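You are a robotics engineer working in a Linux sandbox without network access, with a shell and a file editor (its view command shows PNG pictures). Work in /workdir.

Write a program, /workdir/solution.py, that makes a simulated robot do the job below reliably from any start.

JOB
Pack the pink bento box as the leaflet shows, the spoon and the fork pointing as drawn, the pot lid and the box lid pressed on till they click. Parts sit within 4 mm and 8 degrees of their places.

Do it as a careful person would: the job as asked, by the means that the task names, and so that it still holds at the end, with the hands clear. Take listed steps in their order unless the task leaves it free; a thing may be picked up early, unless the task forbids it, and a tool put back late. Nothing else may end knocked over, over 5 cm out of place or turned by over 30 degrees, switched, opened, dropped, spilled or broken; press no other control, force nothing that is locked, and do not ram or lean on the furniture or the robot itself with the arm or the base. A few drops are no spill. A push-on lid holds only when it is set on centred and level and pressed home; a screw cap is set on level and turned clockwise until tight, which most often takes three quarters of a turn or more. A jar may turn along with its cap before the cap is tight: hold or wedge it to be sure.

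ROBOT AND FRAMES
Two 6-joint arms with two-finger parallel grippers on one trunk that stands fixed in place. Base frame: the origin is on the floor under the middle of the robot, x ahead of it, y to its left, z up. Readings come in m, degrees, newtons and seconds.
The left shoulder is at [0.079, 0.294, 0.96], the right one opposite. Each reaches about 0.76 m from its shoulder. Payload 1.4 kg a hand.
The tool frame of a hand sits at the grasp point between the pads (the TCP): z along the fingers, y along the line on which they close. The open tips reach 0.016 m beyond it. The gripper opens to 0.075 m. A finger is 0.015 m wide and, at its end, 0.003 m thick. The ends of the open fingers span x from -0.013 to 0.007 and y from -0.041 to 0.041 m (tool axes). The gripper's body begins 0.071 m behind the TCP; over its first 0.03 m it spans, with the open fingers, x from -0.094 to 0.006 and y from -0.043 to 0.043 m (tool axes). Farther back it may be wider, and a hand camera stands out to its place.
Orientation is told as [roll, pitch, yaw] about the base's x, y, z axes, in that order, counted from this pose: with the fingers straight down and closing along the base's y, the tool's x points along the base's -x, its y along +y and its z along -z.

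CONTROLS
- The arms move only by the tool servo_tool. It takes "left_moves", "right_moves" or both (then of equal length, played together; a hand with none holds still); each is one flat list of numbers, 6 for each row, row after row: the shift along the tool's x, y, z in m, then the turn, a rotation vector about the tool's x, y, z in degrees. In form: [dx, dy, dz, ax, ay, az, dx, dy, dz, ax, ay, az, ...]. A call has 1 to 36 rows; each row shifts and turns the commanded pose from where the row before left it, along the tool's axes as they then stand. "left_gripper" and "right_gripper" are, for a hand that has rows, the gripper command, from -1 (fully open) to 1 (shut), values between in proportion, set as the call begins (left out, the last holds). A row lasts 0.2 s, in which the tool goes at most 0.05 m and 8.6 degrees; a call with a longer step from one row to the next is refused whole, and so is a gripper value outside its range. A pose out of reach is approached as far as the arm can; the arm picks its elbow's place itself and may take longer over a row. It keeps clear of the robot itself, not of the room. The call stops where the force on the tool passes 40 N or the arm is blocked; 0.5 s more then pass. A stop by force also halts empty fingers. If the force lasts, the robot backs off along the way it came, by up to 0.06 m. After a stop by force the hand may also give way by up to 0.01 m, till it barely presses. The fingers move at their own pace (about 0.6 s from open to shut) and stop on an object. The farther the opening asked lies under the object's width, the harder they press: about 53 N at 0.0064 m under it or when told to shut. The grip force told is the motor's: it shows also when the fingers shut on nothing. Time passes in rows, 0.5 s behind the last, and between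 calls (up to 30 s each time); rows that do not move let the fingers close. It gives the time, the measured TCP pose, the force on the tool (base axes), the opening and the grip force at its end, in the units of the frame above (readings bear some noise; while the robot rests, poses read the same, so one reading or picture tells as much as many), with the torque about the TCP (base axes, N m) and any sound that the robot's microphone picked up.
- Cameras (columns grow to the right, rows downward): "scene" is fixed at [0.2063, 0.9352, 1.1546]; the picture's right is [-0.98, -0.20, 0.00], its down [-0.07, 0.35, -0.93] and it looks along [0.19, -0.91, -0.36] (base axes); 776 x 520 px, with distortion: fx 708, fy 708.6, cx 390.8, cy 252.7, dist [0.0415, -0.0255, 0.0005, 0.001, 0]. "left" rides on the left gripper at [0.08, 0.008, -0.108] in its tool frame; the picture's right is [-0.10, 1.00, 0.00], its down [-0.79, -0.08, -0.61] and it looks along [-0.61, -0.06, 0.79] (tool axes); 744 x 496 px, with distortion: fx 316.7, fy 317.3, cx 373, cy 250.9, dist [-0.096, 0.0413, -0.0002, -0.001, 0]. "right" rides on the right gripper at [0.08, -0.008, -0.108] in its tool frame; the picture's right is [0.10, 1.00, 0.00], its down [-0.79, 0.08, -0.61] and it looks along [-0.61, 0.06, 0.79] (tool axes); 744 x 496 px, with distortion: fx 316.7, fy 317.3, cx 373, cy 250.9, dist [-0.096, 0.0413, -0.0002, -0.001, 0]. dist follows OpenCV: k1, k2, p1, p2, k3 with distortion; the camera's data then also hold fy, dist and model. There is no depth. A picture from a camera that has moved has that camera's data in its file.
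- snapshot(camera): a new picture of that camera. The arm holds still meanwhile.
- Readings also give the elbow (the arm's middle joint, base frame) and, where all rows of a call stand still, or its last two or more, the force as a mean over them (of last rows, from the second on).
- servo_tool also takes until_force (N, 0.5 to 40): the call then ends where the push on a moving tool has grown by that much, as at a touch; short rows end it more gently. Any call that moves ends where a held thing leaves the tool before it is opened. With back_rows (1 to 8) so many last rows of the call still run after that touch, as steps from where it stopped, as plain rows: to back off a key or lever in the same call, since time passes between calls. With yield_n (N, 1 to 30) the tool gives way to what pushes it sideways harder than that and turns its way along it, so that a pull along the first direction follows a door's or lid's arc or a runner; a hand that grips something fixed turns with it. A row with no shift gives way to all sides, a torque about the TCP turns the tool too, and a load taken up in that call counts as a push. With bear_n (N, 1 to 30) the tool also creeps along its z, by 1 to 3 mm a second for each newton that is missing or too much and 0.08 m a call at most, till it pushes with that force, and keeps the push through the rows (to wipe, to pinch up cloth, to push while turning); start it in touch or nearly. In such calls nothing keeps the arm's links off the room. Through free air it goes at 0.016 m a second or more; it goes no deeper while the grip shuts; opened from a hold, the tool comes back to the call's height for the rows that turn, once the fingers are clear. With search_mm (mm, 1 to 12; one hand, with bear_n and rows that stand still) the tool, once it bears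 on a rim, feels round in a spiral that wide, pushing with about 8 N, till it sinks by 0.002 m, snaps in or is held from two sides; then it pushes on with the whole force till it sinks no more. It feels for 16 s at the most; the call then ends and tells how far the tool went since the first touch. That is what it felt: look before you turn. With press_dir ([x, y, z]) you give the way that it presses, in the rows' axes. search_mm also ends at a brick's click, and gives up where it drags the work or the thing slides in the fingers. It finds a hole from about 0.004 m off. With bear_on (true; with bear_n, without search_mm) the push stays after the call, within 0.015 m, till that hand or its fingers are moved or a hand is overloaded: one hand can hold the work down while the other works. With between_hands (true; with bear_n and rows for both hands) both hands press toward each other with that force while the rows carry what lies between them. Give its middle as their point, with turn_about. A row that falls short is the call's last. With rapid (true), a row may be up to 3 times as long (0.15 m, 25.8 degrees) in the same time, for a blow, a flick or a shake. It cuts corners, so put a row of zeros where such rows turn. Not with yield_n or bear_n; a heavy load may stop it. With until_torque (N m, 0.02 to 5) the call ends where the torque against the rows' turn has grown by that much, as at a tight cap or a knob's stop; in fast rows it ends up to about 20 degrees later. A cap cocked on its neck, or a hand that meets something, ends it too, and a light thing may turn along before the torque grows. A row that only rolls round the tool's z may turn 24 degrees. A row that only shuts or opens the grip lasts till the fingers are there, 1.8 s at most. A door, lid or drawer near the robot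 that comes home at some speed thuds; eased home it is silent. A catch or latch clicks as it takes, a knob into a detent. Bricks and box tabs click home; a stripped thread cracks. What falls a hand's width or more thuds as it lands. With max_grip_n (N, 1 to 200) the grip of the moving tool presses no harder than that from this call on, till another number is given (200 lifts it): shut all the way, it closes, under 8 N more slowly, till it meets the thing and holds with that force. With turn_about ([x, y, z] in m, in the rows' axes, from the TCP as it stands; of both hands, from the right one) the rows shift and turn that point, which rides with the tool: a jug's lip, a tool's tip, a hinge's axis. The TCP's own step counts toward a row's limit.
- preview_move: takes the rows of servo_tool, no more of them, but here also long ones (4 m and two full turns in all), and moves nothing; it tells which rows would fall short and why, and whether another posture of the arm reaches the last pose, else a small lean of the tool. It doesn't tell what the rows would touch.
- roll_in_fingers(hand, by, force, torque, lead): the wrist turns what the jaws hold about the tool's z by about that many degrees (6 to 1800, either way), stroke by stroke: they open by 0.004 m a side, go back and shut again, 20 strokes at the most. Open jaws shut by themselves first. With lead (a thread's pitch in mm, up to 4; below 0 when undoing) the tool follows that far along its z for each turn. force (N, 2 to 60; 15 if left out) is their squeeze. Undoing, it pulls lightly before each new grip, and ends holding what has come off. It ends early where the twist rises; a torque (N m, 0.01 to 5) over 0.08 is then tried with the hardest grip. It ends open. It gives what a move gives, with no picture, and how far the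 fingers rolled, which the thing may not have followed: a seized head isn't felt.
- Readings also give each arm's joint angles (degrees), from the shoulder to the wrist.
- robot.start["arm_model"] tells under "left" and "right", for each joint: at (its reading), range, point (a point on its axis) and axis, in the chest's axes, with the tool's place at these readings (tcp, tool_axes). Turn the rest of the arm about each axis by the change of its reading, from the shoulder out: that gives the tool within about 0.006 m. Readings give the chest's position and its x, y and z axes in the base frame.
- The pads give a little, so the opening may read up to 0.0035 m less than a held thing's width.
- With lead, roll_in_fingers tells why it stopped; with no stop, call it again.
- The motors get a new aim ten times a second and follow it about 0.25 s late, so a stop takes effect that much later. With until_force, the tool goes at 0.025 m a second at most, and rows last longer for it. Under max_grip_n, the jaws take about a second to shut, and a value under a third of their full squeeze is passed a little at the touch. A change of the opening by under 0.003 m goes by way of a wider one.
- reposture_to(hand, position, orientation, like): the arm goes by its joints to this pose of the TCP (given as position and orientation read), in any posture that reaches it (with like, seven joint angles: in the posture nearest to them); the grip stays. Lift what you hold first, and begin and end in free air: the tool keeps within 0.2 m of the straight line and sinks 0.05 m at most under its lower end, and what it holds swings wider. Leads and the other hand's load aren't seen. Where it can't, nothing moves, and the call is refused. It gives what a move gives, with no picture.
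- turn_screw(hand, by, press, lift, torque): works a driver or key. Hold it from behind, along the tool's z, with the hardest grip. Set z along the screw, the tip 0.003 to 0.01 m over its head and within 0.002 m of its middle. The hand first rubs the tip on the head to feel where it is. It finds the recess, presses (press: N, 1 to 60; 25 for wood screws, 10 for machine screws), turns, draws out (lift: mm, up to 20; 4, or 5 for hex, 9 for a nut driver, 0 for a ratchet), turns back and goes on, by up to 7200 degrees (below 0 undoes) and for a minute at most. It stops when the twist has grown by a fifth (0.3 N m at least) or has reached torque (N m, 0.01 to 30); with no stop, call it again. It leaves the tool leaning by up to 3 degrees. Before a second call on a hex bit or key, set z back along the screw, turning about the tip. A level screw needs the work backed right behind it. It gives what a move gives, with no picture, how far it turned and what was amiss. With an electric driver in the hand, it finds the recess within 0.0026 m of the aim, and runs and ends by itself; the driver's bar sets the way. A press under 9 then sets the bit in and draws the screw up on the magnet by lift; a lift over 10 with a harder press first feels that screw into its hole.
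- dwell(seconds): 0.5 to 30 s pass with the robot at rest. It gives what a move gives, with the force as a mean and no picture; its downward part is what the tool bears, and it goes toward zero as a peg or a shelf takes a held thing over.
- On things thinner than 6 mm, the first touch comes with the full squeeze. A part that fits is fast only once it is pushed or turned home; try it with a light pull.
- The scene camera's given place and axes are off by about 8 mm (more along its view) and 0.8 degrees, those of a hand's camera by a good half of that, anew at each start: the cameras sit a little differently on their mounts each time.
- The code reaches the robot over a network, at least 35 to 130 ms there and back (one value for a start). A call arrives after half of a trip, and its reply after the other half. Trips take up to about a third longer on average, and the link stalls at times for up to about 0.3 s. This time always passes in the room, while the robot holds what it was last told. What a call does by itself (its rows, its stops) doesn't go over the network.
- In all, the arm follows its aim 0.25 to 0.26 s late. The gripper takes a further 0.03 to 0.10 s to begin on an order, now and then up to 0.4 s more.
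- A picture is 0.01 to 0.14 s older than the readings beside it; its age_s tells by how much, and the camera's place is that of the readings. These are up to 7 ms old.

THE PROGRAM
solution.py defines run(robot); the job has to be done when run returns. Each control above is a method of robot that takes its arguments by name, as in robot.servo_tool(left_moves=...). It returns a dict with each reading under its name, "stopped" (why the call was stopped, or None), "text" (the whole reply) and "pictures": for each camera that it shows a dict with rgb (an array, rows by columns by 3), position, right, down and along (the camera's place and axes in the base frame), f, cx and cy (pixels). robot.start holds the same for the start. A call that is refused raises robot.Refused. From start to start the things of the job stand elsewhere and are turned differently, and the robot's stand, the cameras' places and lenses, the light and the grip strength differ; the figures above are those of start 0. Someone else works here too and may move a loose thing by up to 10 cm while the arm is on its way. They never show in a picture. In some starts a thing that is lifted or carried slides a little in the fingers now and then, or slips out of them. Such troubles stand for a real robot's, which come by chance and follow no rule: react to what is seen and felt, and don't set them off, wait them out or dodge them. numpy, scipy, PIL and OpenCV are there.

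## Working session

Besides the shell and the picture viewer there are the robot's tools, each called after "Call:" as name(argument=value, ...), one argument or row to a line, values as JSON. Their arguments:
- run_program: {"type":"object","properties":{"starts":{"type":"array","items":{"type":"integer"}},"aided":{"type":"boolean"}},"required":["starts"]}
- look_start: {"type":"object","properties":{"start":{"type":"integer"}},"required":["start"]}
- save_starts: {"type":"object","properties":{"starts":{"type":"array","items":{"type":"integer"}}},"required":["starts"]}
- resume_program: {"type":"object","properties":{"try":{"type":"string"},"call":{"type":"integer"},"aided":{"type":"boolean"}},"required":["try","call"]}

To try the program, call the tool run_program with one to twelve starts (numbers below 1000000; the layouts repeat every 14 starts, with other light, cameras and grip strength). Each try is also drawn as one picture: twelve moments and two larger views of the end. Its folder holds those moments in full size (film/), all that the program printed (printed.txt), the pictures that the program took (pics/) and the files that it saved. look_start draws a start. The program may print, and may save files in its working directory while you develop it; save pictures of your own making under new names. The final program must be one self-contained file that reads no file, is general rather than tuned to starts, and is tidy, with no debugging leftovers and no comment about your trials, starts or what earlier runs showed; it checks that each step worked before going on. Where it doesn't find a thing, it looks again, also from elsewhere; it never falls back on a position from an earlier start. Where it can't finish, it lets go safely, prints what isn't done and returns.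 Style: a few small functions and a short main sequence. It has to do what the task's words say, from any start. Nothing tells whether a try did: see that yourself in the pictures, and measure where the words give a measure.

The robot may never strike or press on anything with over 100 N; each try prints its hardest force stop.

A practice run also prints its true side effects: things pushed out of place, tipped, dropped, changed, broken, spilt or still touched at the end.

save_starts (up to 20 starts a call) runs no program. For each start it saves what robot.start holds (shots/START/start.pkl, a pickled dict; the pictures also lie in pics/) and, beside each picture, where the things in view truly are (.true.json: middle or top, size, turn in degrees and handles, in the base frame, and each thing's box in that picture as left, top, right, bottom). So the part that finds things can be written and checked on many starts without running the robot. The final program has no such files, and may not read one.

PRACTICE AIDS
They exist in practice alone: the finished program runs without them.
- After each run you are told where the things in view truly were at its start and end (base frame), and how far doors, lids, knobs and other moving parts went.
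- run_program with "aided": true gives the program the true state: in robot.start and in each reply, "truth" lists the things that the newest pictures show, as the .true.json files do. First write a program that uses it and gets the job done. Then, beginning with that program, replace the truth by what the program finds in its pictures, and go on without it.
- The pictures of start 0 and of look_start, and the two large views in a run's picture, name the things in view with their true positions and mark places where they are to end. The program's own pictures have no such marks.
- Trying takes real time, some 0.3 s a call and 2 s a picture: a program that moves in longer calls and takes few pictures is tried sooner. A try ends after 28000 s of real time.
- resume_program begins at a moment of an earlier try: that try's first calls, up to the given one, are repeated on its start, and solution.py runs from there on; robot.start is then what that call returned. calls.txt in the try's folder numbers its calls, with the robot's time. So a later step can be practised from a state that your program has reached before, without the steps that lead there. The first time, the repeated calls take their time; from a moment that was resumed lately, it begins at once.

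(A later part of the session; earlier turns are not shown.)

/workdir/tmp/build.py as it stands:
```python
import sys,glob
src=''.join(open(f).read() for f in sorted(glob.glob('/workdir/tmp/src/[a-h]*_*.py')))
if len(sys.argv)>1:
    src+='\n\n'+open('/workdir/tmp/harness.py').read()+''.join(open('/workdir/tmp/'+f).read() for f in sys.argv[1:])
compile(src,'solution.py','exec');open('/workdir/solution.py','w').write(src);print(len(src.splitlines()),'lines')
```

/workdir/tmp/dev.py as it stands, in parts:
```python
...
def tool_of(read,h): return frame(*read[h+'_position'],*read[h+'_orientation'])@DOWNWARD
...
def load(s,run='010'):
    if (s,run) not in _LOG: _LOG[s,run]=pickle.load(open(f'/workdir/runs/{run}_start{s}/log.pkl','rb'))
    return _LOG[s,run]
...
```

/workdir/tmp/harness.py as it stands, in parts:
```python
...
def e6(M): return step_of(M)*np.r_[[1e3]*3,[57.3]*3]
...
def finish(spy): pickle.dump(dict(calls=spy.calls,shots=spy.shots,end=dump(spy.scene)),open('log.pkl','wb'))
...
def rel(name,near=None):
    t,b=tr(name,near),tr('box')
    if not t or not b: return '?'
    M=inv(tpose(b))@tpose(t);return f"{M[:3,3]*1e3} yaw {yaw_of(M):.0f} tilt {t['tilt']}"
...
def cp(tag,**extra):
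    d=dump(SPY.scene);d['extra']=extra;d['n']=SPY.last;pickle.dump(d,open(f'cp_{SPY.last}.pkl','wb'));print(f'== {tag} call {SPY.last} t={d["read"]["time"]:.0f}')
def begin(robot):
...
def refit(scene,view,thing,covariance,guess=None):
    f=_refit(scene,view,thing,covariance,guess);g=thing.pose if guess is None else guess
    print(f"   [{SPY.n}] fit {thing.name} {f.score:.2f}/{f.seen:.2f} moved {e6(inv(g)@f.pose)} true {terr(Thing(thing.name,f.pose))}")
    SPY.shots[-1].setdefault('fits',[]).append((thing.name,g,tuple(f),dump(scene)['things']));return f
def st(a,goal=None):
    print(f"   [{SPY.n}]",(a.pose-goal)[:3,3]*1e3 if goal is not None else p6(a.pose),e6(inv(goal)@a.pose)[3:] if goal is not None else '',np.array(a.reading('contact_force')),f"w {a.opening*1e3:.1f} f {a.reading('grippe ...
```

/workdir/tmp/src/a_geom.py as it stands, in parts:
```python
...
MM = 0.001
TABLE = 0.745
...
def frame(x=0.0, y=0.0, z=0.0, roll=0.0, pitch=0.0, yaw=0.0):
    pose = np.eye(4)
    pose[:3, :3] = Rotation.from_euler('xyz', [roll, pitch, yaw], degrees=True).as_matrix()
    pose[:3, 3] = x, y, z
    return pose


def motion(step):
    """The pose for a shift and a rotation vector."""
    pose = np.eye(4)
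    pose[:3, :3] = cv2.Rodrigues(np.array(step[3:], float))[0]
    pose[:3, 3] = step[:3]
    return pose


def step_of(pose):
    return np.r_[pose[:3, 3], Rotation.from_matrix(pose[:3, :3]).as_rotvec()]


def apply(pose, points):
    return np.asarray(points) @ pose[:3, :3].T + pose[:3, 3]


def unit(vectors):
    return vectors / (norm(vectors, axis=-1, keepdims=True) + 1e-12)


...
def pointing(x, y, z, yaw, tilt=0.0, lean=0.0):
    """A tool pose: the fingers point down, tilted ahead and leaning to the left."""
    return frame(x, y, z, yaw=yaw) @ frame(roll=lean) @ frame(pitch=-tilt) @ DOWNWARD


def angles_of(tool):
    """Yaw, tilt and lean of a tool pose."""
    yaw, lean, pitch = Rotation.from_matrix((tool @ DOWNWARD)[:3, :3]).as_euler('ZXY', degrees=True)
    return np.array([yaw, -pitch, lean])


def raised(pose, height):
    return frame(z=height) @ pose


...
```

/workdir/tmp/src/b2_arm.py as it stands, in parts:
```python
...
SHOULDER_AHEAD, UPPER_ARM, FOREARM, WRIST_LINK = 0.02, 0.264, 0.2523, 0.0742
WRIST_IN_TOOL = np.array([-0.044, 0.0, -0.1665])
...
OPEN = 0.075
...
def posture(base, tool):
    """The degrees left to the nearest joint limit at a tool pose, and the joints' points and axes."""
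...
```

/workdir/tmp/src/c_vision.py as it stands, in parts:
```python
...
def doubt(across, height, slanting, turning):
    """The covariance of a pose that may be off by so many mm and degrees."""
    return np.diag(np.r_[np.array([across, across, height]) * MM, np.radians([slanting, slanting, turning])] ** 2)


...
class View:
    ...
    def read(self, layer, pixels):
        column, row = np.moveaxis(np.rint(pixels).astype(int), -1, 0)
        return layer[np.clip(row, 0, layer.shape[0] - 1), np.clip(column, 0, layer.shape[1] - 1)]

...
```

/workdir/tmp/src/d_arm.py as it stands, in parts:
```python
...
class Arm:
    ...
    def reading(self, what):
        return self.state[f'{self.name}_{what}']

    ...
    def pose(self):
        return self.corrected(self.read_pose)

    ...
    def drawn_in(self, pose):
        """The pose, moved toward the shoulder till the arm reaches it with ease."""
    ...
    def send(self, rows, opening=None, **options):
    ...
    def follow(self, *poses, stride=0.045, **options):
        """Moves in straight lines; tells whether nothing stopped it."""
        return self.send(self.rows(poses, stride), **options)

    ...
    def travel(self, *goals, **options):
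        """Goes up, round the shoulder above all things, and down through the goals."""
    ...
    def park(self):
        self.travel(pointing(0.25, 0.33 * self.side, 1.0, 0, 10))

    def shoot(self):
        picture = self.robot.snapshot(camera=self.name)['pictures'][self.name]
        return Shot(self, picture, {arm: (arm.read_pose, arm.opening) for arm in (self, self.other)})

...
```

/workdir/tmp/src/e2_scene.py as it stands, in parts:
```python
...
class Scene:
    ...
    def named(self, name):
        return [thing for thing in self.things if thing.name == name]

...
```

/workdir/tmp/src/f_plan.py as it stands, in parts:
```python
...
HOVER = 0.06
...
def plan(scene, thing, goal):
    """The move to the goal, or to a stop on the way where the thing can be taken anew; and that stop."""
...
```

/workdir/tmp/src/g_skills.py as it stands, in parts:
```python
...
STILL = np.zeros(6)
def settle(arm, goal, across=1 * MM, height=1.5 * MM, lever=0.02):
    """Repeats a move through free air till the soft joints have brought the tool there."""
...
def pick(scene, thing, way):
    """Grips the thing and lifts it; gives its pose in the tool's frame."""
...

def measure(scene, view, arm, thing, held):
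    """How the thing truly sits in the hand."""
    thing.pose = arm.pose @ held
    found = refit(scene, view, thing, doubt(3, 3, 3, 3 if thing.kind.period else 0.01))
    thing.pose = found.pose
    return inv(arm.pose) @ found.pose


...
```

```bash
cd /workdir/tmp; find ../runs -name 'cp_*.pkl' -size 0 -delete; cat > t3.py <<'E'
from dev import *
def angles(base,tool):
    wrist = apply(tool, WRIST_IN_TOOL);out = unit((wrist - base) * [1, 1, 0]);side = np.array([-out[1], out[0], 0]);swing = tool[:3, 2] @ side
    link = unit(tool[:3, 2] - swing * side);shoulder, knuckle = base + SHOULDER_AHEAD * out, wrist - WRIST_LINK * link;span = knuckle - shoulder
    bend = np.arccos(np.clip((span @ span - UPPER_ARM ** 2 - FOREARM ** 2) / (2 * UPPER_ARM * FOREARM), -1, 1))
    rise = np.arctan2(span[2], span @ out) + np.arctan2(FOREARM * np.sin(bend), UPPER_ARM + FOREARM * np.cos(bend));hinge = np.cross(link, side)
    return np.degrees([np.arctan2(out[1],out[0]),rise, bend, rise - bend - np.arctan2(link[2], link @ out), np.arcsin(swing),np.arctan2(hinge @ tool[:3, 1], -hinge @ tool[:3, 0])])
if __name__=='__main__':
    L=pickle.load(open('/workdir/runs/011_start14/log.pkl','rb'));S=pickle.load(open('/workdir/shots/14/start.pkl','rb'))
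    base=np.array([.06,.3,.96]);C=tool_of(S,'left');q0=angles(base,C);k0=0
    for n,name,k,r in L['calls']:
        if name!='servo_tool' or 'left_moves' not in k: continue
        for row in np.reshape(k['left_moves'],(-1,6)): C=C@motion(np.r_[row[:3],np.radians(row[3:])])
        q=angles(base,tool_of(r,'left'));k0+=1
        if k0<62: print(n,len(k['left_moves'])//6,'dq',q-q0,'lag',angles(base,C)-q)
        q0=q
E
python t3.py | sed 's/  */ /g'
```

```text
2 14 dq [38.36 4.06 1.55 2.8 -0.17 28.26] lag [ 0.25 0.58 0.46 -0.06 -0.32 0.25]
4 7 dq [ -5.51 -19.72 -26.15 -13.73 -1.01 -3.68] lag [-0.24 -0.34 -0.02 -0.53 0.1 -0.33]
6 11 dq [-28.19 -0.51 -0.26 -0.69 -1.08 3.94] lag [-0.14 -0.51 -0.02 -0.17 -0.1 0.38]
8 12 dq [ 7.9 3.64 11.94 8.26 -7.25 58.78] lag [ 0.13 1.06 0.99 -0.1 0.09 0.39]
10 10 dq [-23.29 10.02 7.2 3.69 8.69 -63.03] lag [-0.15 0.53 0.2 0.16 0.5 -0.1 ]
12 14 dq [42.71 22.57 23.63 -8.05 -0.5 7.38] lag [ 0.38 0.35 0.27 -0.28 -0.42 0.45]
13 3 dq [ 0.4 0.02 0.3 -0.37 -0.77 0.29] lag [ 0.03 0.18 0.43 -0.43 -0.24 0.21]
25 16 dq [-49.23 -57.58 -37.87 -25.28 11.93 -45.81] lag [-0.07 -0.32 1.14 -0.64 0.52 -0.35]
26 1 dq [ 0.08 -0.95 0.19 0.01 0.48 -0.43] lag [ 0.02 -0.44 1.02 -0.58 0.52 -0.47]
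27 1 dq [ 0.13 0.02 0.08 -0.07 -0.01 0.03] lag [-0.03 -0.57 0.83 -0.46 0.55 -0.62]
28 1 dq [-0.05 -0. 0.02 -0.01 0.01 -0.05] lag [-0.03 -0.7 0.62 -0.32 0.55 -0.71]
29 1 dq [ 0.02 -0.38 -0.08 0.2 -0.02 -0.37] lag [-0.05 -0.45 0.49 -0.37 0.58 -0.44]
30 1 dq [-0.11 0.05 0.05 -0.2 0.24 -0.16] lag [ 0.04 -0.24 0.32 -0.24 0.37 -0.02]
31 1 dq [ 0.01 0.01 -0.06 0.04 -0.03 0.11] lag [ 0.12 -0.05 0.2 -0.14 0.19 0.3 ]
32 1 dq [-0.16 0.05 0.08 -0.04 -0.01 0.04] lag [-0.21 0.61 0.86 -0.23 0.17 0.01]
33 1 dq [-0.36 -0.02 0.38 0.1 -0.02 -0.06] lag [-0.19 1.28 1.13 -0.41 0.17 -0.23]
34 1 dq [-0.04 0.44 0.5 -0.14 0.06 -0.3 ] lag [-0.13 1.52 0.91 -0.45 0.11 -0.16]
35 1 dq [ 0. 0.46 0.25 -0.35 -0.04 0.02] lag [-0.08 1.31 0.44 -0.14 0.09 -0.1 ]
36 1 dq [ 0.09 -0.01 -0.02 0.01 0. -0.01] lag [-0.11 1.11 -0. 0.15 0.07 -0.04]
37 1 dq [-0.09 -0.01 -0.06 0.05 -0. 0.01] lag [-0.05 0.92 -0.39 0.4 0.04 0.01]
38 1 dq [ 0.98 -0.06 -0.08 0.07 -0.12 0.82] lag [ 0.21 0.85 -0.56 0.25 -0.19 0.41]
39 1 dq [ 0.28 0.11 0.09 -0.15 -0.06 0.2 ] lag [ 0.19 0.66 -0.84 0.26 -0.35 0.6 ]
40 1 dq [-0.03 -0.12 -0.62 0.14 -0.13 0.42] lag [ 0.2 0.6 -0.49 0.13 -0.37 0.37]
41 1 dq [ 0. 0.09 0.12 -0.09 -0.08 0.01] lag [ 0.21 0.45 -0.25 0.08 -0.31 0.13]
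42 1 dq [ 0.06 -0.08 0.23 -0.33 -0.02 0.06] lag [ 0.15 0.38 -0.25 0.36 -0.23 -0.18]
43 1 dq [-0.02 0.01 0. 0.33 0.09 -0.27] lag [ 0.12 0.3 -0.25 0.31 -0.25 -0.21]
44 1 dq [-0.06 0.07 0.13 -0.11 -0.06 -0.05] lag [-0.14 0.21 -0.29 0.39 -0.13 -0.47]
45 1 dq [-0.18 -0.05 -0.11 0.11 0.07 -0.28] lag [-0.2 0.16 -0.22 0.36 -0.08 -0.45]
46 1 dq [-0.12 -0.04 -0.09 0.17 -0. 0.05] lag [-0.15 0.16 -0.06 0.15 -0.03 -0.48]
47 1 dq [ 0.03 -0.02 -0.03 0.01 -0.01 0.03] lag [-0.13 0.18 0.14 -0.06 0.03 -0.54]
48 1 dq [-0.01 -0.01 0. 0.04 0.08 -0.31] lag [-0.09 0.2 0.33 -0.32 0.01 -0.28]
49 1 dq [ 0. 0.01 -0.01 0.02 0. 0. ] lag [-0.05 0.22 0.53 -0.6 -0.02 -0.03]
50 1 dq [ 0.2 0.07 0.57 -0.78 -0.03 0.05] lag [-0.15 0.38 0.44 -0.15 -0.01 0.14]
51 1 dq [-0.13 -0.02 0.11 -0.02 -0.03 0.14] lag [-0.05 0.59 0.48 0.02 0. 0.18]
52 1 dq [ 0.15 0.07 0.39 -0.06 -0. 0.1 ] lag [-0.15 0.72 0.16 0.23 0.01 0.19]
53 1 dq [-0.14 0.05 -0.03 0.09 0.01 -0.04] lag [-0.05 0.82 0.03 0.34 0. 0.28]
54 1 dq [ 0.03 -0.05 -0.06 0.43 0.05 -0.05] lag [-0.03 0.99 -0.05 0.05 -0.04 0.4 ]
55 1 dq [-0.15 0.09 -0.25 -0.03 0.01 0.12] lag [ 0.15 1.06 0.09 -0.04 -0.09 0.38]
56 1 dq [-0. 0.06 -0.89 0.28 -0.04 -0.06] lag [-0.06 0.15 -0.59 0.33 0. 0.16]
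57 1 dq [-0.02 -0.26 -1.41 0.75 -0.02 -0.03] lag [-0.24 -0.48 -0.24 0.07 0.1 -0.06]
58 1 dq [-0.24 -0.93 -0.7 0.47 0.07 -0.08] lag [-0.19 -0.29 0.25 -0.36 0.12 -0.21]
59 1 dq [-0.12 -0.01 -0.05 -0.08 0.01 -0.09] lag [-0.11 -0.46 0.49 -0.52 0.15 -0.29]
60 1 dq [ 0.01 -0.09 0.33 -0.56 -0.02 0.04] lag [-0.09 -0.55 0.39 -0.15 0.2 -0.45]
61 1 dq [ 0.04 -0.1 -0. 0.01 -0.02 -0.18] lag [-0.1 -0.57 0.42 -0.01 0.26 -0.42]
62 1 dq [-0.02 -0.11 0.11 -0.06 0.19 -0.14] lag [-0.05 -0.54 0.33 0.19 0.13 -0.29]
63 1 dq [-0.02 -0. 0.05 0.03 -0.06 -0.03] lag [ 0.01 -0.54 0.23 0.35 0.12 -0.19]
64 1 dq [-0. 0.02 0.38 -0.07 0.03 -0.06] lag [ 0.06 -0.57 -0.23 0.58 0.06 -0.04]
65 1 dq [ 0.04 -0.01 0.01 -0.02 -0.01 0.03] lag [ 0.08 -0.59 -0.55 0.82 0.02 0.06]
66 1 dq [ 0.2 -0.14 -0.29 0.49 -0.05 0.03] lag [-0.09 -0.46 -0.59 0.55 0.03 0.14]
67 1 dq [-0.18 0.06 -0.47 0.45 0.06 0.04] lag [ 0. -0.45 -0.26 0.03 -0.04 0.19]
68 1 dq [ 0.03 0. 0.05 -0.05 -0.01 0.03] lag [ 0.01 -0.19 0.21 -0.42 -0.08 0.25]
69 1 dq [-0.05 0.04 0.02 -0.28 -0.05 0.1 ] lag [ 0.08 0.03 0.68 -0.61 -0.08 0.21]
70 1 dq [ 0.03 -0.03 0.73 -0.48 0.03 -0.03] lag [ 0.1 0.29 0.43 -0.42 -0.13 0.25]
71 1 dq [ 0.01 0.01 0.04 -0.03 -0. 0.01] lag [ 0.13 0.54 0.43 -0.4 -0.16 0.26]
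72 1 dq [ 0.04 0.04 0.04 0.21 -0.05 -0. ] lag [ 0.12 0.75 0.4 -0.61 -0.15 0.29]
73 1 dq [ 0.09 -0. -0.08 -0.33 -0.02 -0.03] lag [ 0.03 0.98 0.48 -0.4 -0.12 0.33]
74 2 dq [ 0.02 0.82 0.3 -0.31 0.08 0.28] lag [ 0.3 0.82 0.73 -0.24 -0.29 0.48]
75 2 dq [ 0.16 0.14 -0.16 0.63 -0.07 0.09] lag [ 0.4 0.51 1.13 -0.72 -0.38 0.54]
76 2 dq [ 0.03 0.01 0.82 -0.81 -0.01 0.03] lag [ 0.48 0.19 0.72 -0.39 -0.46 0.57]
77 2 dq [ 0.16 -0.01 -0.06 0.04 -0.35 -0.04] lag [ 0.39 -0.11 0.38 -0.09 -0.19 0.63]
78 2 dq [-0.11 -0.06 0.82 -0.04 0.09 -0.08] lag [-0.04 0.3 0.33 -0.13 0.11 0.33]
```

```bash
cd /workdir/tmp; python - <<'E'
p='/workdir/tmp/src/g_skills.py';s=open(p).read()
s=s[:s.index('def measure(')]+'''def press(arm, force, rows=8, **options):
    """Goes straight down till the tool bears on something with this force."""
    arm.send([STILL] * rows, bear_n=force, press_dir=(-arm.pose[2, :3]).tolist(), **options)


def view_from_above(arm, point):
    arm.travel(arm.drawn_in(pointing(*point[:2], TABLE + 0.135, np.degrees(np.arctan2(*(point - arm.base)[1::-1])), 5)),
               opening=OPEN)
    return arm.view()


# ---------------------------------------------------------------- setting down

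RIM = 0.058


class Carry:
    """A thing in a hand on its way to a place, which is given in the frame of the box or else of the base."""

    def __init__(self, scene, thing, way, held, place, box=None):
        self.scene, self.thing, self.way, self.held, self.box = scene, thing, way, held, box
        self.arm, self.place = way.arm, place @ way.turn
        self.lever = thing.kind.size[0] / 2 * MM

    @property
    def goal(self):
        return self.box.pose @ self.place if self.box else self.place

    def tool(self, x=0, y=0, z=0, **angles):
        """The tool's pose with the thing off its place by so many mm and degrees, in the axes of the box."""
        axes = self.box.pose.copy() if self.box else np.eye(4)
        axes[:3, 3] = self.goal[:3, 3]
        return axes @ frame(x * MM, y * MM, z * MM, **angles) @ inv(axes) @ self.goal @ inv(self.held)

    @property
    def height(self):
        return (inv(self.goal) @ self.arm.pose @ self.held)[2, 3] / MM

    def go(self, across=None, **offset):
        self.arm.follow(self.tool(**offset), stride=0.012)
        if across:
            settle(self.arm, self.tool(**offset), across * MM, lever=self.lever)

    def look(self, box_doubt=5):
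        """Measures how the thing sits in the hand, and where the box is."""
        view, thing = self.arm.view(), self.thing
        thing.pose = self.arm.pose @ self.held
        found = refit(self.scene, view, thing, doubt(3, 3, 3, 3 if thing.kind.period else 0.01))
        thing.pose, self.held = found.pose, inv(self.arm.pose) @ found.pose
        if self.box and box_doubt:
            self.box.pose = refit(self.scene, view, self.box, doubt(box_doubt, 2, 0.7, box_doubt / 2)).pose

    def arrive(self, **offset):
        height = (RIM - self.place[2, 3]) / MM + 12 if self.box else 30
        self.arm.travel(self.tool(z=height, **offset))
        self.look()

    def release(self):
        self.arm.send([STILL] * 2, self.way.opening)
        self.arm.follow(raised(self.arm.pose, HOVER))
        self.thing.pose = self.goal


def lay(carry, drop=2):
    carry.arrive()
    carry.go(1, z=drop + 12)
    carry.go(1, z=drop)
    carry.release()


def slot_long(carry):
    carry.arrive(yaw=17)
    carry.go(1, z=59, yaw=17)
    carry.go(1.5, z=42, yaw=17)
    carry.go(z=42)
    carry.look(2)
    carry.go(0.7, z=40)
    carry.go(z=0)
    press(carry.arm, 6)
    carry.release()


def slot_short(carry):
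    carry.arrive(x=-5)
    carry.go(1.5, x=-5, z=42)
    carry.go(z=42, x=0.5)
    carry.look(2)
    carry.go(0.7, z=40)
    carry.go(z=0)
    press(carry.arm, 6)
    carry.release()


def cap_pot(carry):
    carry.arrive()
    carry.go(0.7, z=10)
    press(carry.arm, 4)
    press(carry.arm, 15)
    carry.release()


def nest_deck(carry):
    carry.arm.travel(carry.tool(z=40))
    carry.look(0)
    carry.go(0.7, z=23)
    carry.go(z=0)
    press(carry.arm, 4)
    carry.release()


def lay_cutlery(carry):
    carry.arrive()
    carry.go(0.7, z=9)
    carry.go(z=0)
    press(carry.arm, 3)
    carry.release()


def close_box(carry):
    carry.arm.travel(carry.tool(z=30))
    carry.look(0)
    carry.go(0.7, z=12)
    press(carry.arm, 4)
    press(carry.arm, 25)
    carry.release()


Step = namedtuple('Step', 'name x y z yaw set_down')
STEPS = [
    Step('long divider', 0, 0, 3, 90, slot_long),
    Step('short divider', 43.3, 0, 3, 0, slot_short),
    *[Step('roll', x, y, 3, 0, lay) for x, y in product((-22.4, -63.4), (27.4, -27.4))],
    Step('pot', 43.3, 28.3, 3, 0, lay),
    Step('cup', 43.3, -28.3, 3, 0, lay),
    Step('pot lid', 43.3, 28.3, 18, 0, cap_pot),
    Step('tomato', 43.3, -28.3, 9, 0, lay),
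    Step('deck', 0, 0, 39, 0, nest_deck),
    Step('fork', 0, -30, 42, 0, lay_cutlery),
    Step('spoon', 0, 30, 42, 0, lay_cutlery),
    Step('lid', 0, 0, 49, 0, close_box),
]


def place_of(step):
    return frame(step.x * MM, step.y * MM, step.z * MM, yaw=step.yaw)
'''
open(p,'w').write(s)
E
cat >> harness.py <<'E'
def off(c): return e6(inv(c.box.pose if c.box else np.eye(4))@c.arm.pose@c.held@inv(c.place)@frame(*c.place[:3,3])@frame())-np.r_[c.place[:3,3]*1e3,0,0,0]
def note(a): return ' '.join([a.state['stopped'] or '']+[l for l in a.state['text'].split('\n') if not l.startswith(('time','left','right','chest')) and l.strip()])
def sc_(c,tag): a=c.arm;print(f"   [{SPY.n}] {tag} off {off(c)} F {np.array(a.reading('contact_force'))} w {a.opening*1e3:.1f}/{a.reading('gripper_force'):.0f}",note(a))
_go,_look,_press,_release=Carry.go,Carry.look,press,Carry.release
CUR=[None]
def go(c,across=None,**o): CUR[0]=c;_go(c,across,**o);sc_(c,f'go {o}')
def look(c,*a): CUR[0]=c;_look(c,*a);sc_(c,'look true '+rel(c.thing.name,c.thing.pose))
def press(arm,force,*a,**k): _press(arm,force,*a,**k);sc_(CUR[0],f'press {force}')
def release(c):
    c.arm.shoot();sc_(c,'before release true '+rel(c.thing.name,c.goal));_release(c);sc_(c,'lifted')
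Carry.go,Carry.look,Carry.release=go,look,release
E
cat > x3.py <<'E'
FIRST,LAST=0,10
def run(robot):
    sc,ex=begin(robot)
    try:
        box=sc.box;i0=ex.get('i',0)
        for i,step in list(enumerate(STEPS))[i0:LAST]:
            place=place_of(step);cp(f'step {i} {step.name}',i=i)
            th=min([t for t in sc.named(step.name) if norm(t.pose[:2,3]-box.pose[:2,3])>.08],key=lambda t:norm(t.pose[:2,3]-box.pose[:2,3]))
            for k in range(3):
                m,stop=plan(sc,th,box.pose@place);a=m.pick.arm;print('  plan',a.name,round(m.cost,1),angles_of(box.pose@place@m.place.turn@m.place.grasp),stop is not None)
                if a.other.pose[2,3]<.95: a.other.park()
                if step.name in('deck','lid'): box.pose=refit(sc,view_from_above(a,box.pose[:3,3]),box,doubt(5,2,.7,3)).pose
                try: held=pick(sc,th,m.pick);st(a)
                except Trouble as e: print(e);continue
                if stop is None: step.set_down(Carry(sc,th,m.place,held,place,box));break
                lay(Carry(sc,th,m.place,held,stop))
            v=view_from_above(a,box.pose[:3,3]);box.pose=refit(sc,v,box,doubt(5,2,.7,3)).pose
            f=refit(sc,v,th,doubt(2,2,1,2),box.pose@place);th.pose=box.pose@place;print('  END',step.name,rel(th.name,th.pose),'seen',e6(inv(th.pose)@f.pose))
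        cp('end',i=LAST)
    finally: finish(SPY)
E
python build.py x3.py
```

```text
1155 lines
```

Call:
resume_program(
  try="013_start14",
  call=44,
  aided=true,
)

```text
start 14: the program ran to its end; ended at 447 s after 240 calls; force stops 0; side effects: none; picture: runs/015_start14/film.png
truly, at the start (base frame, m): pink bento box middle [0.475, -0.067, 0.774], turned 86.0 degrees; long white divider middle [0.444, 0.418, 0.763], turned -107.0 degrees; short teal divider middle [0.586, 0.117, 0.767], turned -90.0 degrees; rice roll middle [0.534, 0.285, 0.763], turned -167.0 degrees; rice roll middle [0.342, 0.009, 0.759], turned -5.0 degrees; rice roll middle [0.458, 0.294, 0.763], turned 10.0 degrees; rice roll middle [0.364, 0.384, 0.759], turned -59.0 degrees; yellow fluted cup middle [0.601, -0.126, 0.756], turned 22.0 degrees; cherry tomato middle [0.506, 0.129, 0.761], turned -4.0 degrees; white sauce pot middle [0.638, 0.232, 0.755], turned 172.0 degrees; cream cutlery deck middle [0.398, -0.317, 0.757], turned -90.0 degrees; blue baby spoon middle [0.344, -0.1, 0.751], turned -99.0 degrees; orange baby fork middle [0.544, -0.443, 0.755], turned -180.0 degrees; green pot lid middle [0.628, -0.002, 0.753], turned 130.0 degrees; teal bento lid middle [0.544, -0.317, 0.762], turned -90.0 degrees; blue tray middle [0.471, 0.185, 0.752], turned -90.0 degrees
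truly, at the end (base frame, m): pink bento box middle [0.438, -0.025, 0.774], turned -180.0 degrees; long white divider middle [0.471, -0.025, 0.755], turned 91.0 degrees; short teal divider middle [0.401, -0.01, 0.75], turned 1.0 degrees; rice roll middle [0.478, 0.232, 0.763], turned -165.0 degrees; rice roll middle [0.461, -0.062, 0.767], turned 71.0 degrees; rice roll middle [0.507, -0.053, 0.763], turned -11.0 degrees; rice roll middle [0.506, 0.003, 0.763], turned -119.0 degrees; yellow fluted cup middle [0.601, -0.126, 0.756], turned 22.0 degrees; cherry tomato middle [0.39, 0.003, 0.764], turned -88.0 degrees; white sauce pot middle [0.378, -0.05, 0.759], turned 117.0 degrees; cream cutlery deck middle [0.398, -0.317, 0.757], turned -90.0 degrees; blue baby spoon middle [0.337, -0.1, 0.751], turned -90.0 degrees; orange baby fork middle [0.544, -0.443, 0.755], turned -180.0 degrees; green pot lid middle [0.406, -0.06, 0.763], turned 99.0 degrees; teal bento lid middle [0.544, -0.317, 0.762], turned -90.0 degrees; blue tray middle [0.471, 0.185, 0.752], turned -90.0 degrees
  2.7  0.5 -0.8 -1.5  0. ] true [ 4.3  1.1  2.8 -1.  -1.4  0. ] tilt 1
   [250] fit box 0.91/0.48 moved [ 0.8  0.2 -0.2  1.3  1.7 -0.8] true [-1.4  1.6  2.3  0.3 -0.1 -0.5] tilt 0
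   [250] look true [31.  26.9 87. ] yaw -90 tilt 1 off [-12.9   1.8  69.2   1.2  -0.6   1.6] F [0.  0.4 1. ] w 32.0/16 
   [253] go {'z': 10} off [ 0.2 -0.4  8.5 -0.1  0.1 -0.1] F [ 0.5 -1.5 -0.2] w 32.0/16 
   [254] press 4 off [-7.7  6.9  6.5  1.7  2.1 -0.2] F [ 0.2 -0.2  3.2] w 32.0/16 
   [255] press 15 off [-15.3  19.5   4.2   5.    3.7  -0.6] F [-2.8  4.7 11.5] w 32.0/16 
   [256] before release true [32.3 37.9 23. ] yaw -92 tilt 5 off [-15.3  19.5   4.2   5.    3.7  -0.6] F [-2.8  4.7 11.5] w 32.0/16 
   [258] lifted off [ 6.7 -3.7  5.8 -1.1 -1.9  0. ] F [ 0.6 -0.5 -0.5] w 38.0/0 
   [260] fit box 0.79/0.93 moved [ 3.   2.2 -1.1  0.9 -0.9 -1.1] true [-3.5 -0.1  1.3  1.2 -1.  -0.6] tilt 0
   [260] fit pot lid 0.32/1.00 moved [-0.3  0.5  0.6  0.1  0.  -0. ] true [ 7.  -6.5 24.2  1.3 -1.   0. ] tilt 50
  END pot lid [32.6 34.4 -3. ] yaw -82 tilt 50 seen [-0.3  0.5  0.6  0.1  0.  -0. ]
== step 9 tomato call 259 t=412
  plan left 6.6 [-89.6  26.2  -1. ] False
   [262] fit tomato 0.92/1.00 moved [ 3.1  3.  -0.5 -0.   0.   0.6] true [ 4.   3.4 -0.5 -0.   0.  -0. ] tilt 0
   [264] fit tomato 0.79/1.00 moved [ 0.3  0.1  0.5  0.  -0.  -0.1] true [ 4.3  3.5 -0.   0.   0.   0. ] tilt 0
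   [267] [497.7 134.7 813.6   2.   22.9   1. ]  [-0.9 -0.2 -2.6] w 25.9 f 11.4 
   [269] fit tomato 0.46/0.94 moved [-3.   0.5  3.5  0.3 -2.2 -0. ] true [ 1.3  1.3  3.4  0.7 -3.9 -0. ] tilt 4
   [269] fit box 0.76/0.87 moved [ 1.4  4.3 -0.9 -0.2  0.5 -0.3] true [-2.   4.2  0.5  1.1 -0.5 -0.9] tilt 0
   [269] look true [ 31.4 -35.6  87. ] yaw 84 tilt 4 off [-9.8 -8.  81.3  2.9  1.2  0.8] F [1.3 0.5 0.9] w 25.9/11 
   [272] go {'z': 14} off [ 0.8 -0.3 12.7 -0.3 -0.2 -0.2] F [ 0.4  0.5 -0.2] w 25.9/11 
   [279] go {'z': 2} off [ 1.5 -1.3  0.4 -0.1 -0.1  0.1] F [1.  0.1 0. ] w 25.9/11 
   [280] before release true [ 42.6 -25.7   7. ] yaw 83 tilt 2 off [ 1.5 -1.3  0.4 -0.1 -0.1  0.1] F [1.  0.1 0. ] w 25.9/11 
   [282] lifted off [ 6.2 -4.  47.  -1.1 -1.2  0.1] F [ 0.6 -1.2 -1. ] w 30.9/0 
   [284] fit box 0.70/0.90 moved [-0.6 -3.8  0.5  0.1 -0.4  0.2] true [-2.7  0.3  0.9  1.1 -0.8  0.3] tilt 0
   [284] fit tomato 0.76/0.91 moved [ 7.8 -0.6 -0.7  0.   0.4  0.1] true [ 0.4 -0.5  2.4  1.2 -0.5  0. ] tilt 0
  END tomato [ 48. -28.   7.] yaw 92 tilt 0 seen [ 7.8 -0.6 -0.7  0.   0.4  0.1]
== end call 283 t=447
```

```bash
cd /workdir; grep -v '] fit ' runs/015_start14/printed.txt | sed 's/  */ /g' | cut -c1-170 | head -75
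```

```text
resumed /workdir/runs/013_start14/cp_44.pkl 96.2 96.2
== step 0 long divider call 44 t=96
 plan left 0.1 [-90. 20. 0.] False
 [52] [434.4 405.3 835.7 73.1 19.7 0.8] [ 0.2 0.3 -1. ] w 10.0 f 32.8 
 [54] look true [-2.1 -3. 79. ] yaw -73 tilt 3 off [-4.8 0.6 74. 0.2 3.3 17.7] F [ 0.9 -0.7 -0.8] w 10.0/32 
 [56] go {'z': 59, 'yaw': 17} off [-0.2 -0.2 58.2 -0.2 -0.1 16.8] F [-1.7 0.4 0.5] w 10.0/32 
 [57] go {'z': 42, 'yaw': 17} off [-0.6 1.1 43.3 0.3 0.1 16.9] F [-0.3 -1.4 0.4] w 10.0/33 
 [58] go {'z': 42} off [ 1.3 0.9 42.7 0.2 -0.1 0.3] F [ 0.8 -0.7 -0.7] w 10.0/32 
 [59] look true [ 3. -1. 48.] yaw -89 tilt 0 off [ 7. 3.2 44.2 -1.6 -3.9 0. ] F [ 0.8 -0.7 -0.7] w 10.0/32 
 [66] go {'z': 40} off [-2.1 0.5 43. 0.1 0.3 -0.1] F [-3.1 2.1 1.1] w 10.0/33 
 [67] go {'z': 0} off [-4.2 2. 5.1 0.5 0.9 -0.1] F [-0.9 1. 1.1] w 10.0/32 
 [68] press 6 off [-5.2 3.2 -0.4 0.8 1.1 0.1] F [0. 0.4 7.6] w 10.0/32 
 [69] before release true [-9. 1.2 4. ] yaw -90 tilt 5 off [-5.2 3.2 -0.4 0.8 1.1 0.1] F [0. 0.4 7.6] w 10.0/32 
 [71] lifted off [ 5.3 -1.9 24.1 -1.1 -1.5 -0.1] F [ 4.6 -1.5 -1.6] w 10.1/22 
 END long divider [-8. -0.9 4. ] yaw -91 tilt 0 seen [-2.2 5.3 0.5 0.9 0.1 -0.5]
== step 1 short divider call 72 t=136
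 plan left 2.3 [-0.1 23.9 -1.6] False
 [80] [581.1 122.9 830.3 -90.3 24.8 4.9] [ 3.3 -0.4 -0.2] w 1.9 f 53.3 
 [82] look true [32. -0.6 88. ] yaw 178 tilt 3 off [-15.4 3. 83.3 1.4 -0.5 -1.2] F [0.9 1. 1.1] w 1.9/53 
 [83] go {'x': -5, 'z': 42} off [-4.2 0.3 41.6 0.1 -0.3 0.2] F [-0.8 1.1 0. ] w 1.9/53 
 [84] go {'z': 42, 'x': 0.5} off [-1.1 -1.7 35.9 -0.3 -0.1 0.2] F [ 3.1 -2.2 0. ] w 1.9/53 
 [85] look true [44. -2.8 40. ] yaw 179 tilt 1 off [-4.3 -1.2 33.7 1.7 -1.7 -0.4] F [ 3.1 -2.2 0. ] w 1.9/53 
 [89] go {'z': 40} off [-0.2 0.3 40.9 -0.1 0. 0.1] F [ 1.9 -1.4 -0.5] w 1.9/53 
 [90] go {'z': 0} off [-4.9 5.9 16.8 1.3 1.3 -0. ] F [-0.5 0.6 0.1] w 1.9/53 
 [91] press 6 off [-5.3 6.7 -1.2 1.4 1.4 0. ] F [-0.2 0.2 5. ] w 1.9/53 
 [92] before release true [37.1 6.4 4. ] yaw -180 tilt 4 off [-5.3 6.7 -1.2 1.4 1.4 0. ] F [-0.2 0.2 5. ] w 1.9/53 
 [94] lifted off [ 0.5 1.9 36.2 0.3 0.2 -0.1] F [-0.6 -0.4 -1.4] w 6.1/0 
 END short divider [ 39.7 -14.7 4. ] yaw -180 tilt 90 seen [ 0.6 -8.1 -2.9 1.2 -0. 0.3]
== step 2 roll call 95 t=165
 plan right 0.3 [90.9 19.1 -0.1] False
 [104] [337.2 0.9 827.1 1.6 16.7 -1.2] [ 0.6 -1. -0.4] w 33.0 f 8.1 
 [106] look true [-25.7 19.5 85. ] yaw -98 tilt 2 off [-4. -8. 85. 1.2 1.6 -0.1] F [1.9 0.6 1.4] w 33.0/9 
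 [111] go {'z': 14} off [ 0.9 0.5 12.7 0. -0.4 0. ] F [-3.2 -1.2 0. ] w 33.0/9 
 [118] go {'z': 2} off [-2.9 -1.6 5.8 -0.3 0.5 -0. ] F [0.4 0.2 7. ] w 33.0/8 
 [119] before release true [-24.6 24.4 8. ] yaw -99 tilt 5 off [-2.9 -1.6 5.8 -0.3 0.5 -0. ] F [0.4 0.2 7. ] w 33.0/8 
 [121] lifted off [21.5 10.4 20.9 2.9 -5.6 0. ] F [-0.1 -0.7 -1.3] w 38.2/0 
 END roll [-3. 33. 2.] yaw -108 tilt 14 seen [ 2.6 -5.6 0.4 0.6 0.4 -0. ]
== step 3 roll call 122 t=203
 plan left 0.4 [-90.3 19.5 -0.3] False
 [131] [525.3 283.5 826.9 58.5 18.4 1.9] [ 3.3 -1.3 -1.4] w 0.1 f 13.0 
 [133] look true [-3. 33. 2.] yaw -108 tilt 14 off [-5.3 -6.2 85.7 0.3 3.1 1.5] F [-2.2 1.4 0.2] w 0.1/13 
 [137] go {'z': 14} off [ 0.6 -0.1 13.6 -0. -0.2 -0.2] F [-3.8 2. -0.3] w 0.1/13 
 [138] go {'z': 2} off [ 0.1 0.4 1.7 0.2 0.2 -0.1] F [ 2.4 -0.9 -0.2] w 0.1/13 
 [139] before release true [-3. 33. 2.] yaw -108 tilt 14 off [ 0.1 0.4 1.7 0.2 0.2 -0.1] F [ 2.4 -0.9 -0.2] w 0.1/13 
 [141] lifted off [ 6.2 -3.3 42.3 -0.9 -1.7 -0.1] F [-0.7 1.4 -1.5] w 37.9/0 
 END roll [-3. 33. 2.] yaw -108 tilt 14 seen [ 2.8 1. 0.3 -0.1 1. 0. ]
== step 4 roll call 142 t=238
 plan left 3.5 [-20.5 35.3 -0.8] False
 [150] [440.5 298.7 831.3 0.6 32.2 0.1] [ 0.5 0.5 -1.2] w 32.8 f 14.0 
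 [152] look true [-68. 32. 87.] yaw 169 tilt 3 off [-4.1 3.5 85.6 1.6 2.2 -0.5] F [ 1.4 -0.6 1.4] w 32.8/14 
 [159] go {'z': 14} off [ 0.6 0.3 11.2 -0.1 -0.2 -0. ] F [-1.3 0.6 -0.8] w 32.8/14 
 [163] go {'z': 2} off [-0.3 -0.6 2.1 0. 0.1 0.1] F [ 0.9 -1.6 2.4] w 32.8/14 
 [164] before release true [-65. 28. 4.] yaw 170 tilt 0 off [-0.3 -0.6 2.1 0. 0.1 0.1] F [ 0.9 -1.6 2.4] w 32.8/14 
 [166] lifted off [ 5.2 -5.5 37. -1.5 -2. 0. ] F [ 0.5 -0.3 -1.4] w 37.8/0 
 END roll [-65. 28. 4.] yaw 170 tilt 0 seen [-2.5 0.7 -1. -1.1 -1.4 0.2]
== step 5 roll call 167 t=268
 plan left 3.5 [19.3 34. -0.8] False
 [176] [356.4 382.4 830.4 79.7 32.7 1.6] [ 1. -0.1 -1.4] w 33.2 f 7.7 
 [178] look true [-65. -25. 87.] yaw 61 tilt 3 off [-0.7 2.9 85.8 0.7 1.4 0.2] F [ 0.5 -0.4 0.5] w 33.2/8 
 [185] go {'z': 14} off [ 0.2 -0.7 11.8 0. -0.1 -0.1] F [ 2.7 -2.3 -0.6] w 33.2/8 
 [192] go {'z': 2} off [-1.5 0.6 2.3 -0. 0.3 -0.2] F [ 2.2 -1.8 2.4] w 33.3/9 
 [193] before release true [-67. -27. 4.] yaw 61 tilt 1 off [-1.5 0.6 2.3 -0. 0.3 -0.2] F [ 2.2 -1.8 2.4] w 33.3/9 
 [195] lifted off [ 4.4 -4.1 42.5 -1.1 -1.3 -0.2] F [ 0.3 -1. -1.1] w 37.9/0 
 END roll [-66.5 -27.6 4. ] yaw 61 tilt 0 seen [-3.5 -0.6 1. -0.1 -1.4 0.5]
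== step 6 pot call 196 t=304
 plan left 1.6 [-97.6 30.8 0. ] False
 [209] [626.1 237.9 821.8 -0.3 30.2 0. ] [-0.6 -0.2 -0.7] w 31.1 f 15.3 
 [211] look true [36.5 28.1 87. ] yaw -108 tilt 2 off [-10.9 2.4 90.7 15.9 6.1 0.1] F [ 0.3 -0.2 0.5] w 31.1/16 
 [214] go {'z': 14} off [ 0.2 -0.3 13.5 -0.5 0. 0. ] F [-2.1 1.7 0.7] w 31.1/16 
 [221] go {'z': 2} off [-2.2 0.1 3.7 0.2 0.5 0.2] F [-1.2 2.3 13.2] w 31.1/14 
 [222] before release true [42.3 24.4 3. ] yaw -111 tilt 4 off [-2.2 0.1 3.7 0.2 0.5 0.2] F [-1.2 2.3 13.2] w 31.1/14 
 [224] lifted off [ 12.8 -13.8 20.2 -3.4 -3.1 0.1] F [ 0.4 0. -0.5] w 36.0/0 
 END pot [53.7 19.1 4. ] yaw -92 tilt 0 seen [ 5.8 3. 0.3 -0.3 0.5 0. ]
== step 7 cup call 225 t=344
 plan right 2.6 [89.5 17.8 3.5] False
```

View /workdir/runs/015_start14/film.png

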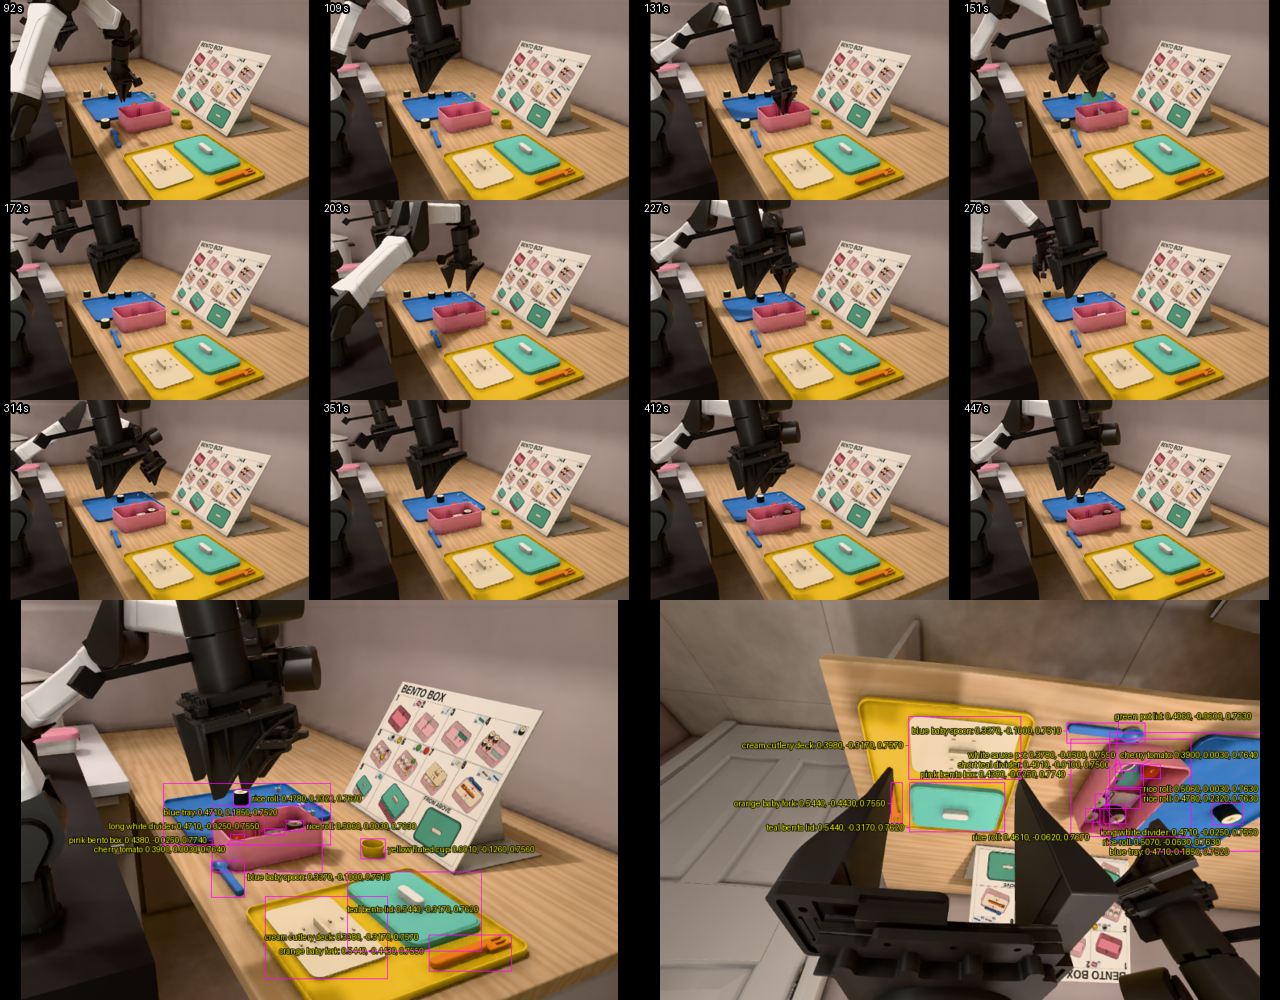

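```bash
cd /workdir/tmp; cat > t4.py <<'E'
from t3 import *
def series(run,arm):
    L=pickle.load(open(f'/workdir/runs/{run}/log.pkl','rb'));base=np.array([.06,.3 if arm=='left' else -.3,.96]);C=None;out=[];seg=0
    for n,name,k,r in L['calls']:
        if name!='servo_tool' or arm+'_moves' not in k: continue
        T=tool_of(r,arm);rows=np.reshape(k[arm+'_moves'],(-1,6))
        if C is None or 'bear_n' in k or r['stopped']: C=T;seg+=1
        else:
            for row in rows: C=C@motion(np.r_[row[:3],np.radians(row[3:])])
        _,P,A=posture(base,T);J=np.r_[np.cross(A,T[:3,3]-P).T,A.T];W=np.r_[r[arm+'_contact_force'],r[arm+'_ft_torque']]
        q=angles(base,T);out.append(dict(n=n,seg=seg,q=q,lag=angles(base,C)-q,tau=J.T@W,J=J,rows=len(rows),W=W,T=T,C=C,k=k,r=r))
    return out
if __name__=='__main__':
  for run,arm in(('011_start14','left'),('011_start14','right'),('015_start14','left')):
    S=series(run,arm);X=[];Y=[]
    for s in {x['seg'] for x in S}:
        a=[x for x in S if x['seg']==s and abs(x['lag']).max()<10]
        if len(a)>3: x=np.array([i['lag'] for i in a]);y=np.array([i['tau'] for i in a]);X.append(x-x.mean(0));Y.append(y-y.mean(0))
    X=np.vstack(X);Y=np.vstack(Y);k=(X*Y).sum(0)/(X*X).sum(0)
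    print(run,arm,len(X),'k Nm/deg',k.round(3),'res Nm',(Y-k*X).std(0),'res deg',(Y-k*X).std(0)/abs(k),'lag sd',X.std(0))
  print(S[5]['r']['text'])
  print([x['r']['text'] for x in S if 'bear_n' in x['k']][0])
E
python t4.py; grep -n -A7 'step 3 roll\|step 7 cup' ../runs/015_start14/printed.txt | sed 's/  */ /g'| cut -c1-170
```

```text
011_start14 left 139 k Nm/deg [-0.23 -0.04 -0.46  0.22 -0.1  -0.03] res Nm [0.25 0.34 0.48 0.39 0.09 0.06] res deg [1.1  9.38 1.04 1.79 0.96 2.33] lag sd [0.18 0.61 0.56 0.37 0.25 0.32]
011_start14 right 73 k Nm/deg [-0.22 -0.05 -0.58  0.36  0.05 -0.07] res Nm [0.26 0.38 0.51 0.39 0.1  0.06] res deg [1.16 7.29 0.87 1.07 1.86 0.82] lag sd [0.24 0.64 0.59 0.39 0.29 0.33]
015_start14 left 161 k Nm/deg [-0.39  0.47 -0.26  0.04 -0.02  0.01] res Nm [0.28 1.08 0.7  0.5  0.11 0.07] res deg [ 0.74  2.32  2.74 12.75  4.42 10.04] lag sd [0.17 1.33 1.58 0.98 0.49 0.31]
time: 109.1
left_position: [0.4354, 0.4016, 0.8317]
left_orientation: [0.9, -17.5, 71.8]
left_contact_force: [0.2, 0.3, -1.0]
left_ft_torque: [0.07, -0.01, 0.03]
left_gripper_width: 0.01
left_gripper_force: 32.8
left_joint angles: [-13.9, 29.6, 0.0, 100.8, 40.9, 105.3, 56.8]
left_elbow: [0.2064, 0.3365, 1.1899]
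right_position: [0.2516, -0.3296, 1.0037]
right_orientation: [1.2, -13.4, -2.1]
right_contact_force: [0.5, 0.0, 1.5]
right_ft_torque: [-0.02, -0.02, 0.01]
right_gripper_width: 0.0067
right_gripper_force: 0.0
right_joint angles: [-9.6, -19.3, 0.0, 114.3, 71.9, 87.1, -7.4]
right_elbow: [-0.0044, -0.2885, 1.2079]
left joints allow a turn about the tool's z of: [180.0, -60.0]
chest position: [-0.0002, 0.0002, 0.9599]
chest axes: [[1.0, 0.0, 0.0], [0.0, 1.0, 0.0], [0.0, 0.0, 1.0]]
time: 130.7
left_position: [0.4887, -0.0041, 0.7846]
left_orientation: [2.2, -23.4, -91.6]
left_contact_force: [0.0, 0.4, 7.6]
left_mean force: [-0.06, 0.2, 4.23]
left_ft_torque: [0.01, 0.04, -0.05]
left_gripper_width: 0.01
left_gripper_force: 32.3
left_joint angles: [33.3, 58.7, 0.0, 61.5, 45.1, 71.5, -55.4]
left_elbow: [0.2683, 0.1659, 1.0953]
right_position: [0.2509, -0.3298, 1.0033]
right_orientation: [1.2, -13.3, -2.2]
right_contact_force: [0.9, 0.6, 1.3]
right_mean force: [0.79, -0.02, 0.55]
right_ft_torque: [-0.01, 0.0, 0.02]
right_gripper_width: 0.0067
right_gripper_force: 0.3
right_joint angles: [-9.7, -19.4, 0.0, 114.4, 71.9, 87.1, -7.3]
right_elbow: [-0.0076, -0.2887, 1.2115]
left joints allow a turn about the tool's z of: [60.0, -180.0]
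chest position: [-0.0003, 0.0002, 0.9599]
chest axes: [[1.0, 0.0, 0.0001], [0.0, 1.0, 0.0], [-0.0001, 0.0, 1.0]]
60:== step 3 roll call 122 t=203
61- plan left 0.4 [-90.3 19.5 -0.3] False
62- [126] fit roll 0.74/1.00 moved [-1.3 -0.4 3.2 -0.6 0.4 -0.9] true [-0.5 2. 3.2 -0.6 0.4 0. ] tilt 0
63- [128] fit roll 0.01/1.00 moved [ 1.6 -0.7 0. 0. 0. -0. ] true [48.9 49.5 3.2 -0.6 0.5 -0. ] tilt 0
64- [131] [525.3 283.5 826.9 58.5 18.4 1.9] [ 3.3 -1.3 -1.4] w 0.1 f 13.0 
65- [133] fit roll 0.01/0.83 moved [-4.1 -2.1 -3.4 0.4 -0.9 -0. ] true [-64.1 27.4 85.4 2.2 -0.5 0. ] tilt 14
66- [133] fit box 0.67/0.93 moved [-1.1 0.8 -4.5 0.7 -0.6 -0.7] true [-0.2 2.1 -0.7 0.2 -0.9 -1. ] tilt 0
67- [133] look true [-3. 33. 2.] yaw -108 tilt 14 off [-5.3 -6.2 85.7 0.3 3.1 1.5] F [-2.2 1.4 0.2] w 0.1/13 
--
120:== step 7 cup call 225 t=344
121- plan right 2.6 [89.5 17.8 3.5] False
122- [229] fit cup 0.32/1.00 moved [-4.8 -2.6 2.3 0.1 -0.2 -0.7] true [-6.3 -3.9 2.3 0.1 -0.2 -0. ] tilt 0
123- [229] fit cup 0.28/1.00 moved [-5.5 -2.4 2.2 0.4 0.3 -1.8] true [-4.4 -1.3 2.2 0.4 0.3 0. ] tilt 0
124- [229] fit cup 0.11/1.00 moved [-7.8 -0.6 3. 0.2 0.1 -0.6] true [ 8. 15.7 3. 0.2 0.1 0. ] tilt 0
125- [229] fit cup 0.12/0.97 moved [-0.3 -0.5 -0.6 0.1 -0.1 -2.4] true [ 11.8 -86.3 -0.6 0.1 -0.1 -0. ] tilt 0
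126-the cup is not in sight
127- plan right 2.6 [89.5 17.8 3.5] False
```

```bash
cd /workdir/tmp; cat > x4.py <<'E'
def fk(base,T,dq):
    _,P,A=posture(base,T);M=np.eye(4)
    for p,a,d in zip(P,A,np.radians(dq)): M=M@frame(*p)@motion(np.r_[0,0,0,a*d])@frame(*-p)
    return M@T
def run(robot):
    sc,ex=begin(robot);rng=np.random.default_rng(0);marks=[]
    try:
        for a,G in((sc.arms[0],pointing(.46,0,.88,0,25)),(sc.arms[1],pointing(.42,-.05,.87,60,25))):
            a.travel(G,opening=0);T0=a.read_pose;C=[T0]
            def to(*dqs):
                rows=[]
                for dq in dqs:
                    N=fk(a.base,T0,np.array(dq)*[.3,1,-1,-.6,.6,.6]);s=step_of(inv(C[0])@N);rows.append(np.r_[s[:3],np.degrees(s[3:])]);C[0]=N
                a.send(rows)
            x=0
            for tag,step,ns,rows in(('A',.2,(12,-22,22,-12),1),('B',.6,(4,-8,8,-8,4),1),('C',1.3,(2,-4,4,-4,2),1),('D',.2,(2,-4,4,-4,2),6)):
                marks.append((tag,SPY.n))
                for n in ns:
                    for i in range(abs(n)):
                        xs=[x+np.sign(n)*step*(r+1) for r in range(rows)];x=xs[-1];to(*xs)
            for tag,amps in(('E',np.linspace(2,0,11)),('F',np.linspace(1.5,.3,7)),('G',np.repeat(np.linspace(1.6,.3,6),2))):
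                marks.append((tag,SPY.n))
                for k in range(7):
                    x=rng.uniform(-1,1,6);sg=(-1)**(np.arange(len(amps))//(2 if tag=='G' else 1));to(*[x+s*am for s,am in zip(sg,amps)],x)
            a.park()
        a=sc.arms[0];marks.append(('P',SPY.n));a.travel(pointing(.42,.14,.79,0,20),opening=0)
        for i in range(16): a.send([np.r_[-a.pose[2,:3]*.005,0,0,0]]+[STILL]*3)
        for i in range(16): a.send([np.r_[a.pose[2,:3]*.005,0,0,0]]+[STILL]*3)
        print(marks)
    finally: finish(SPY)
E
python build.py x4.py
```

```text
1165 lines
```

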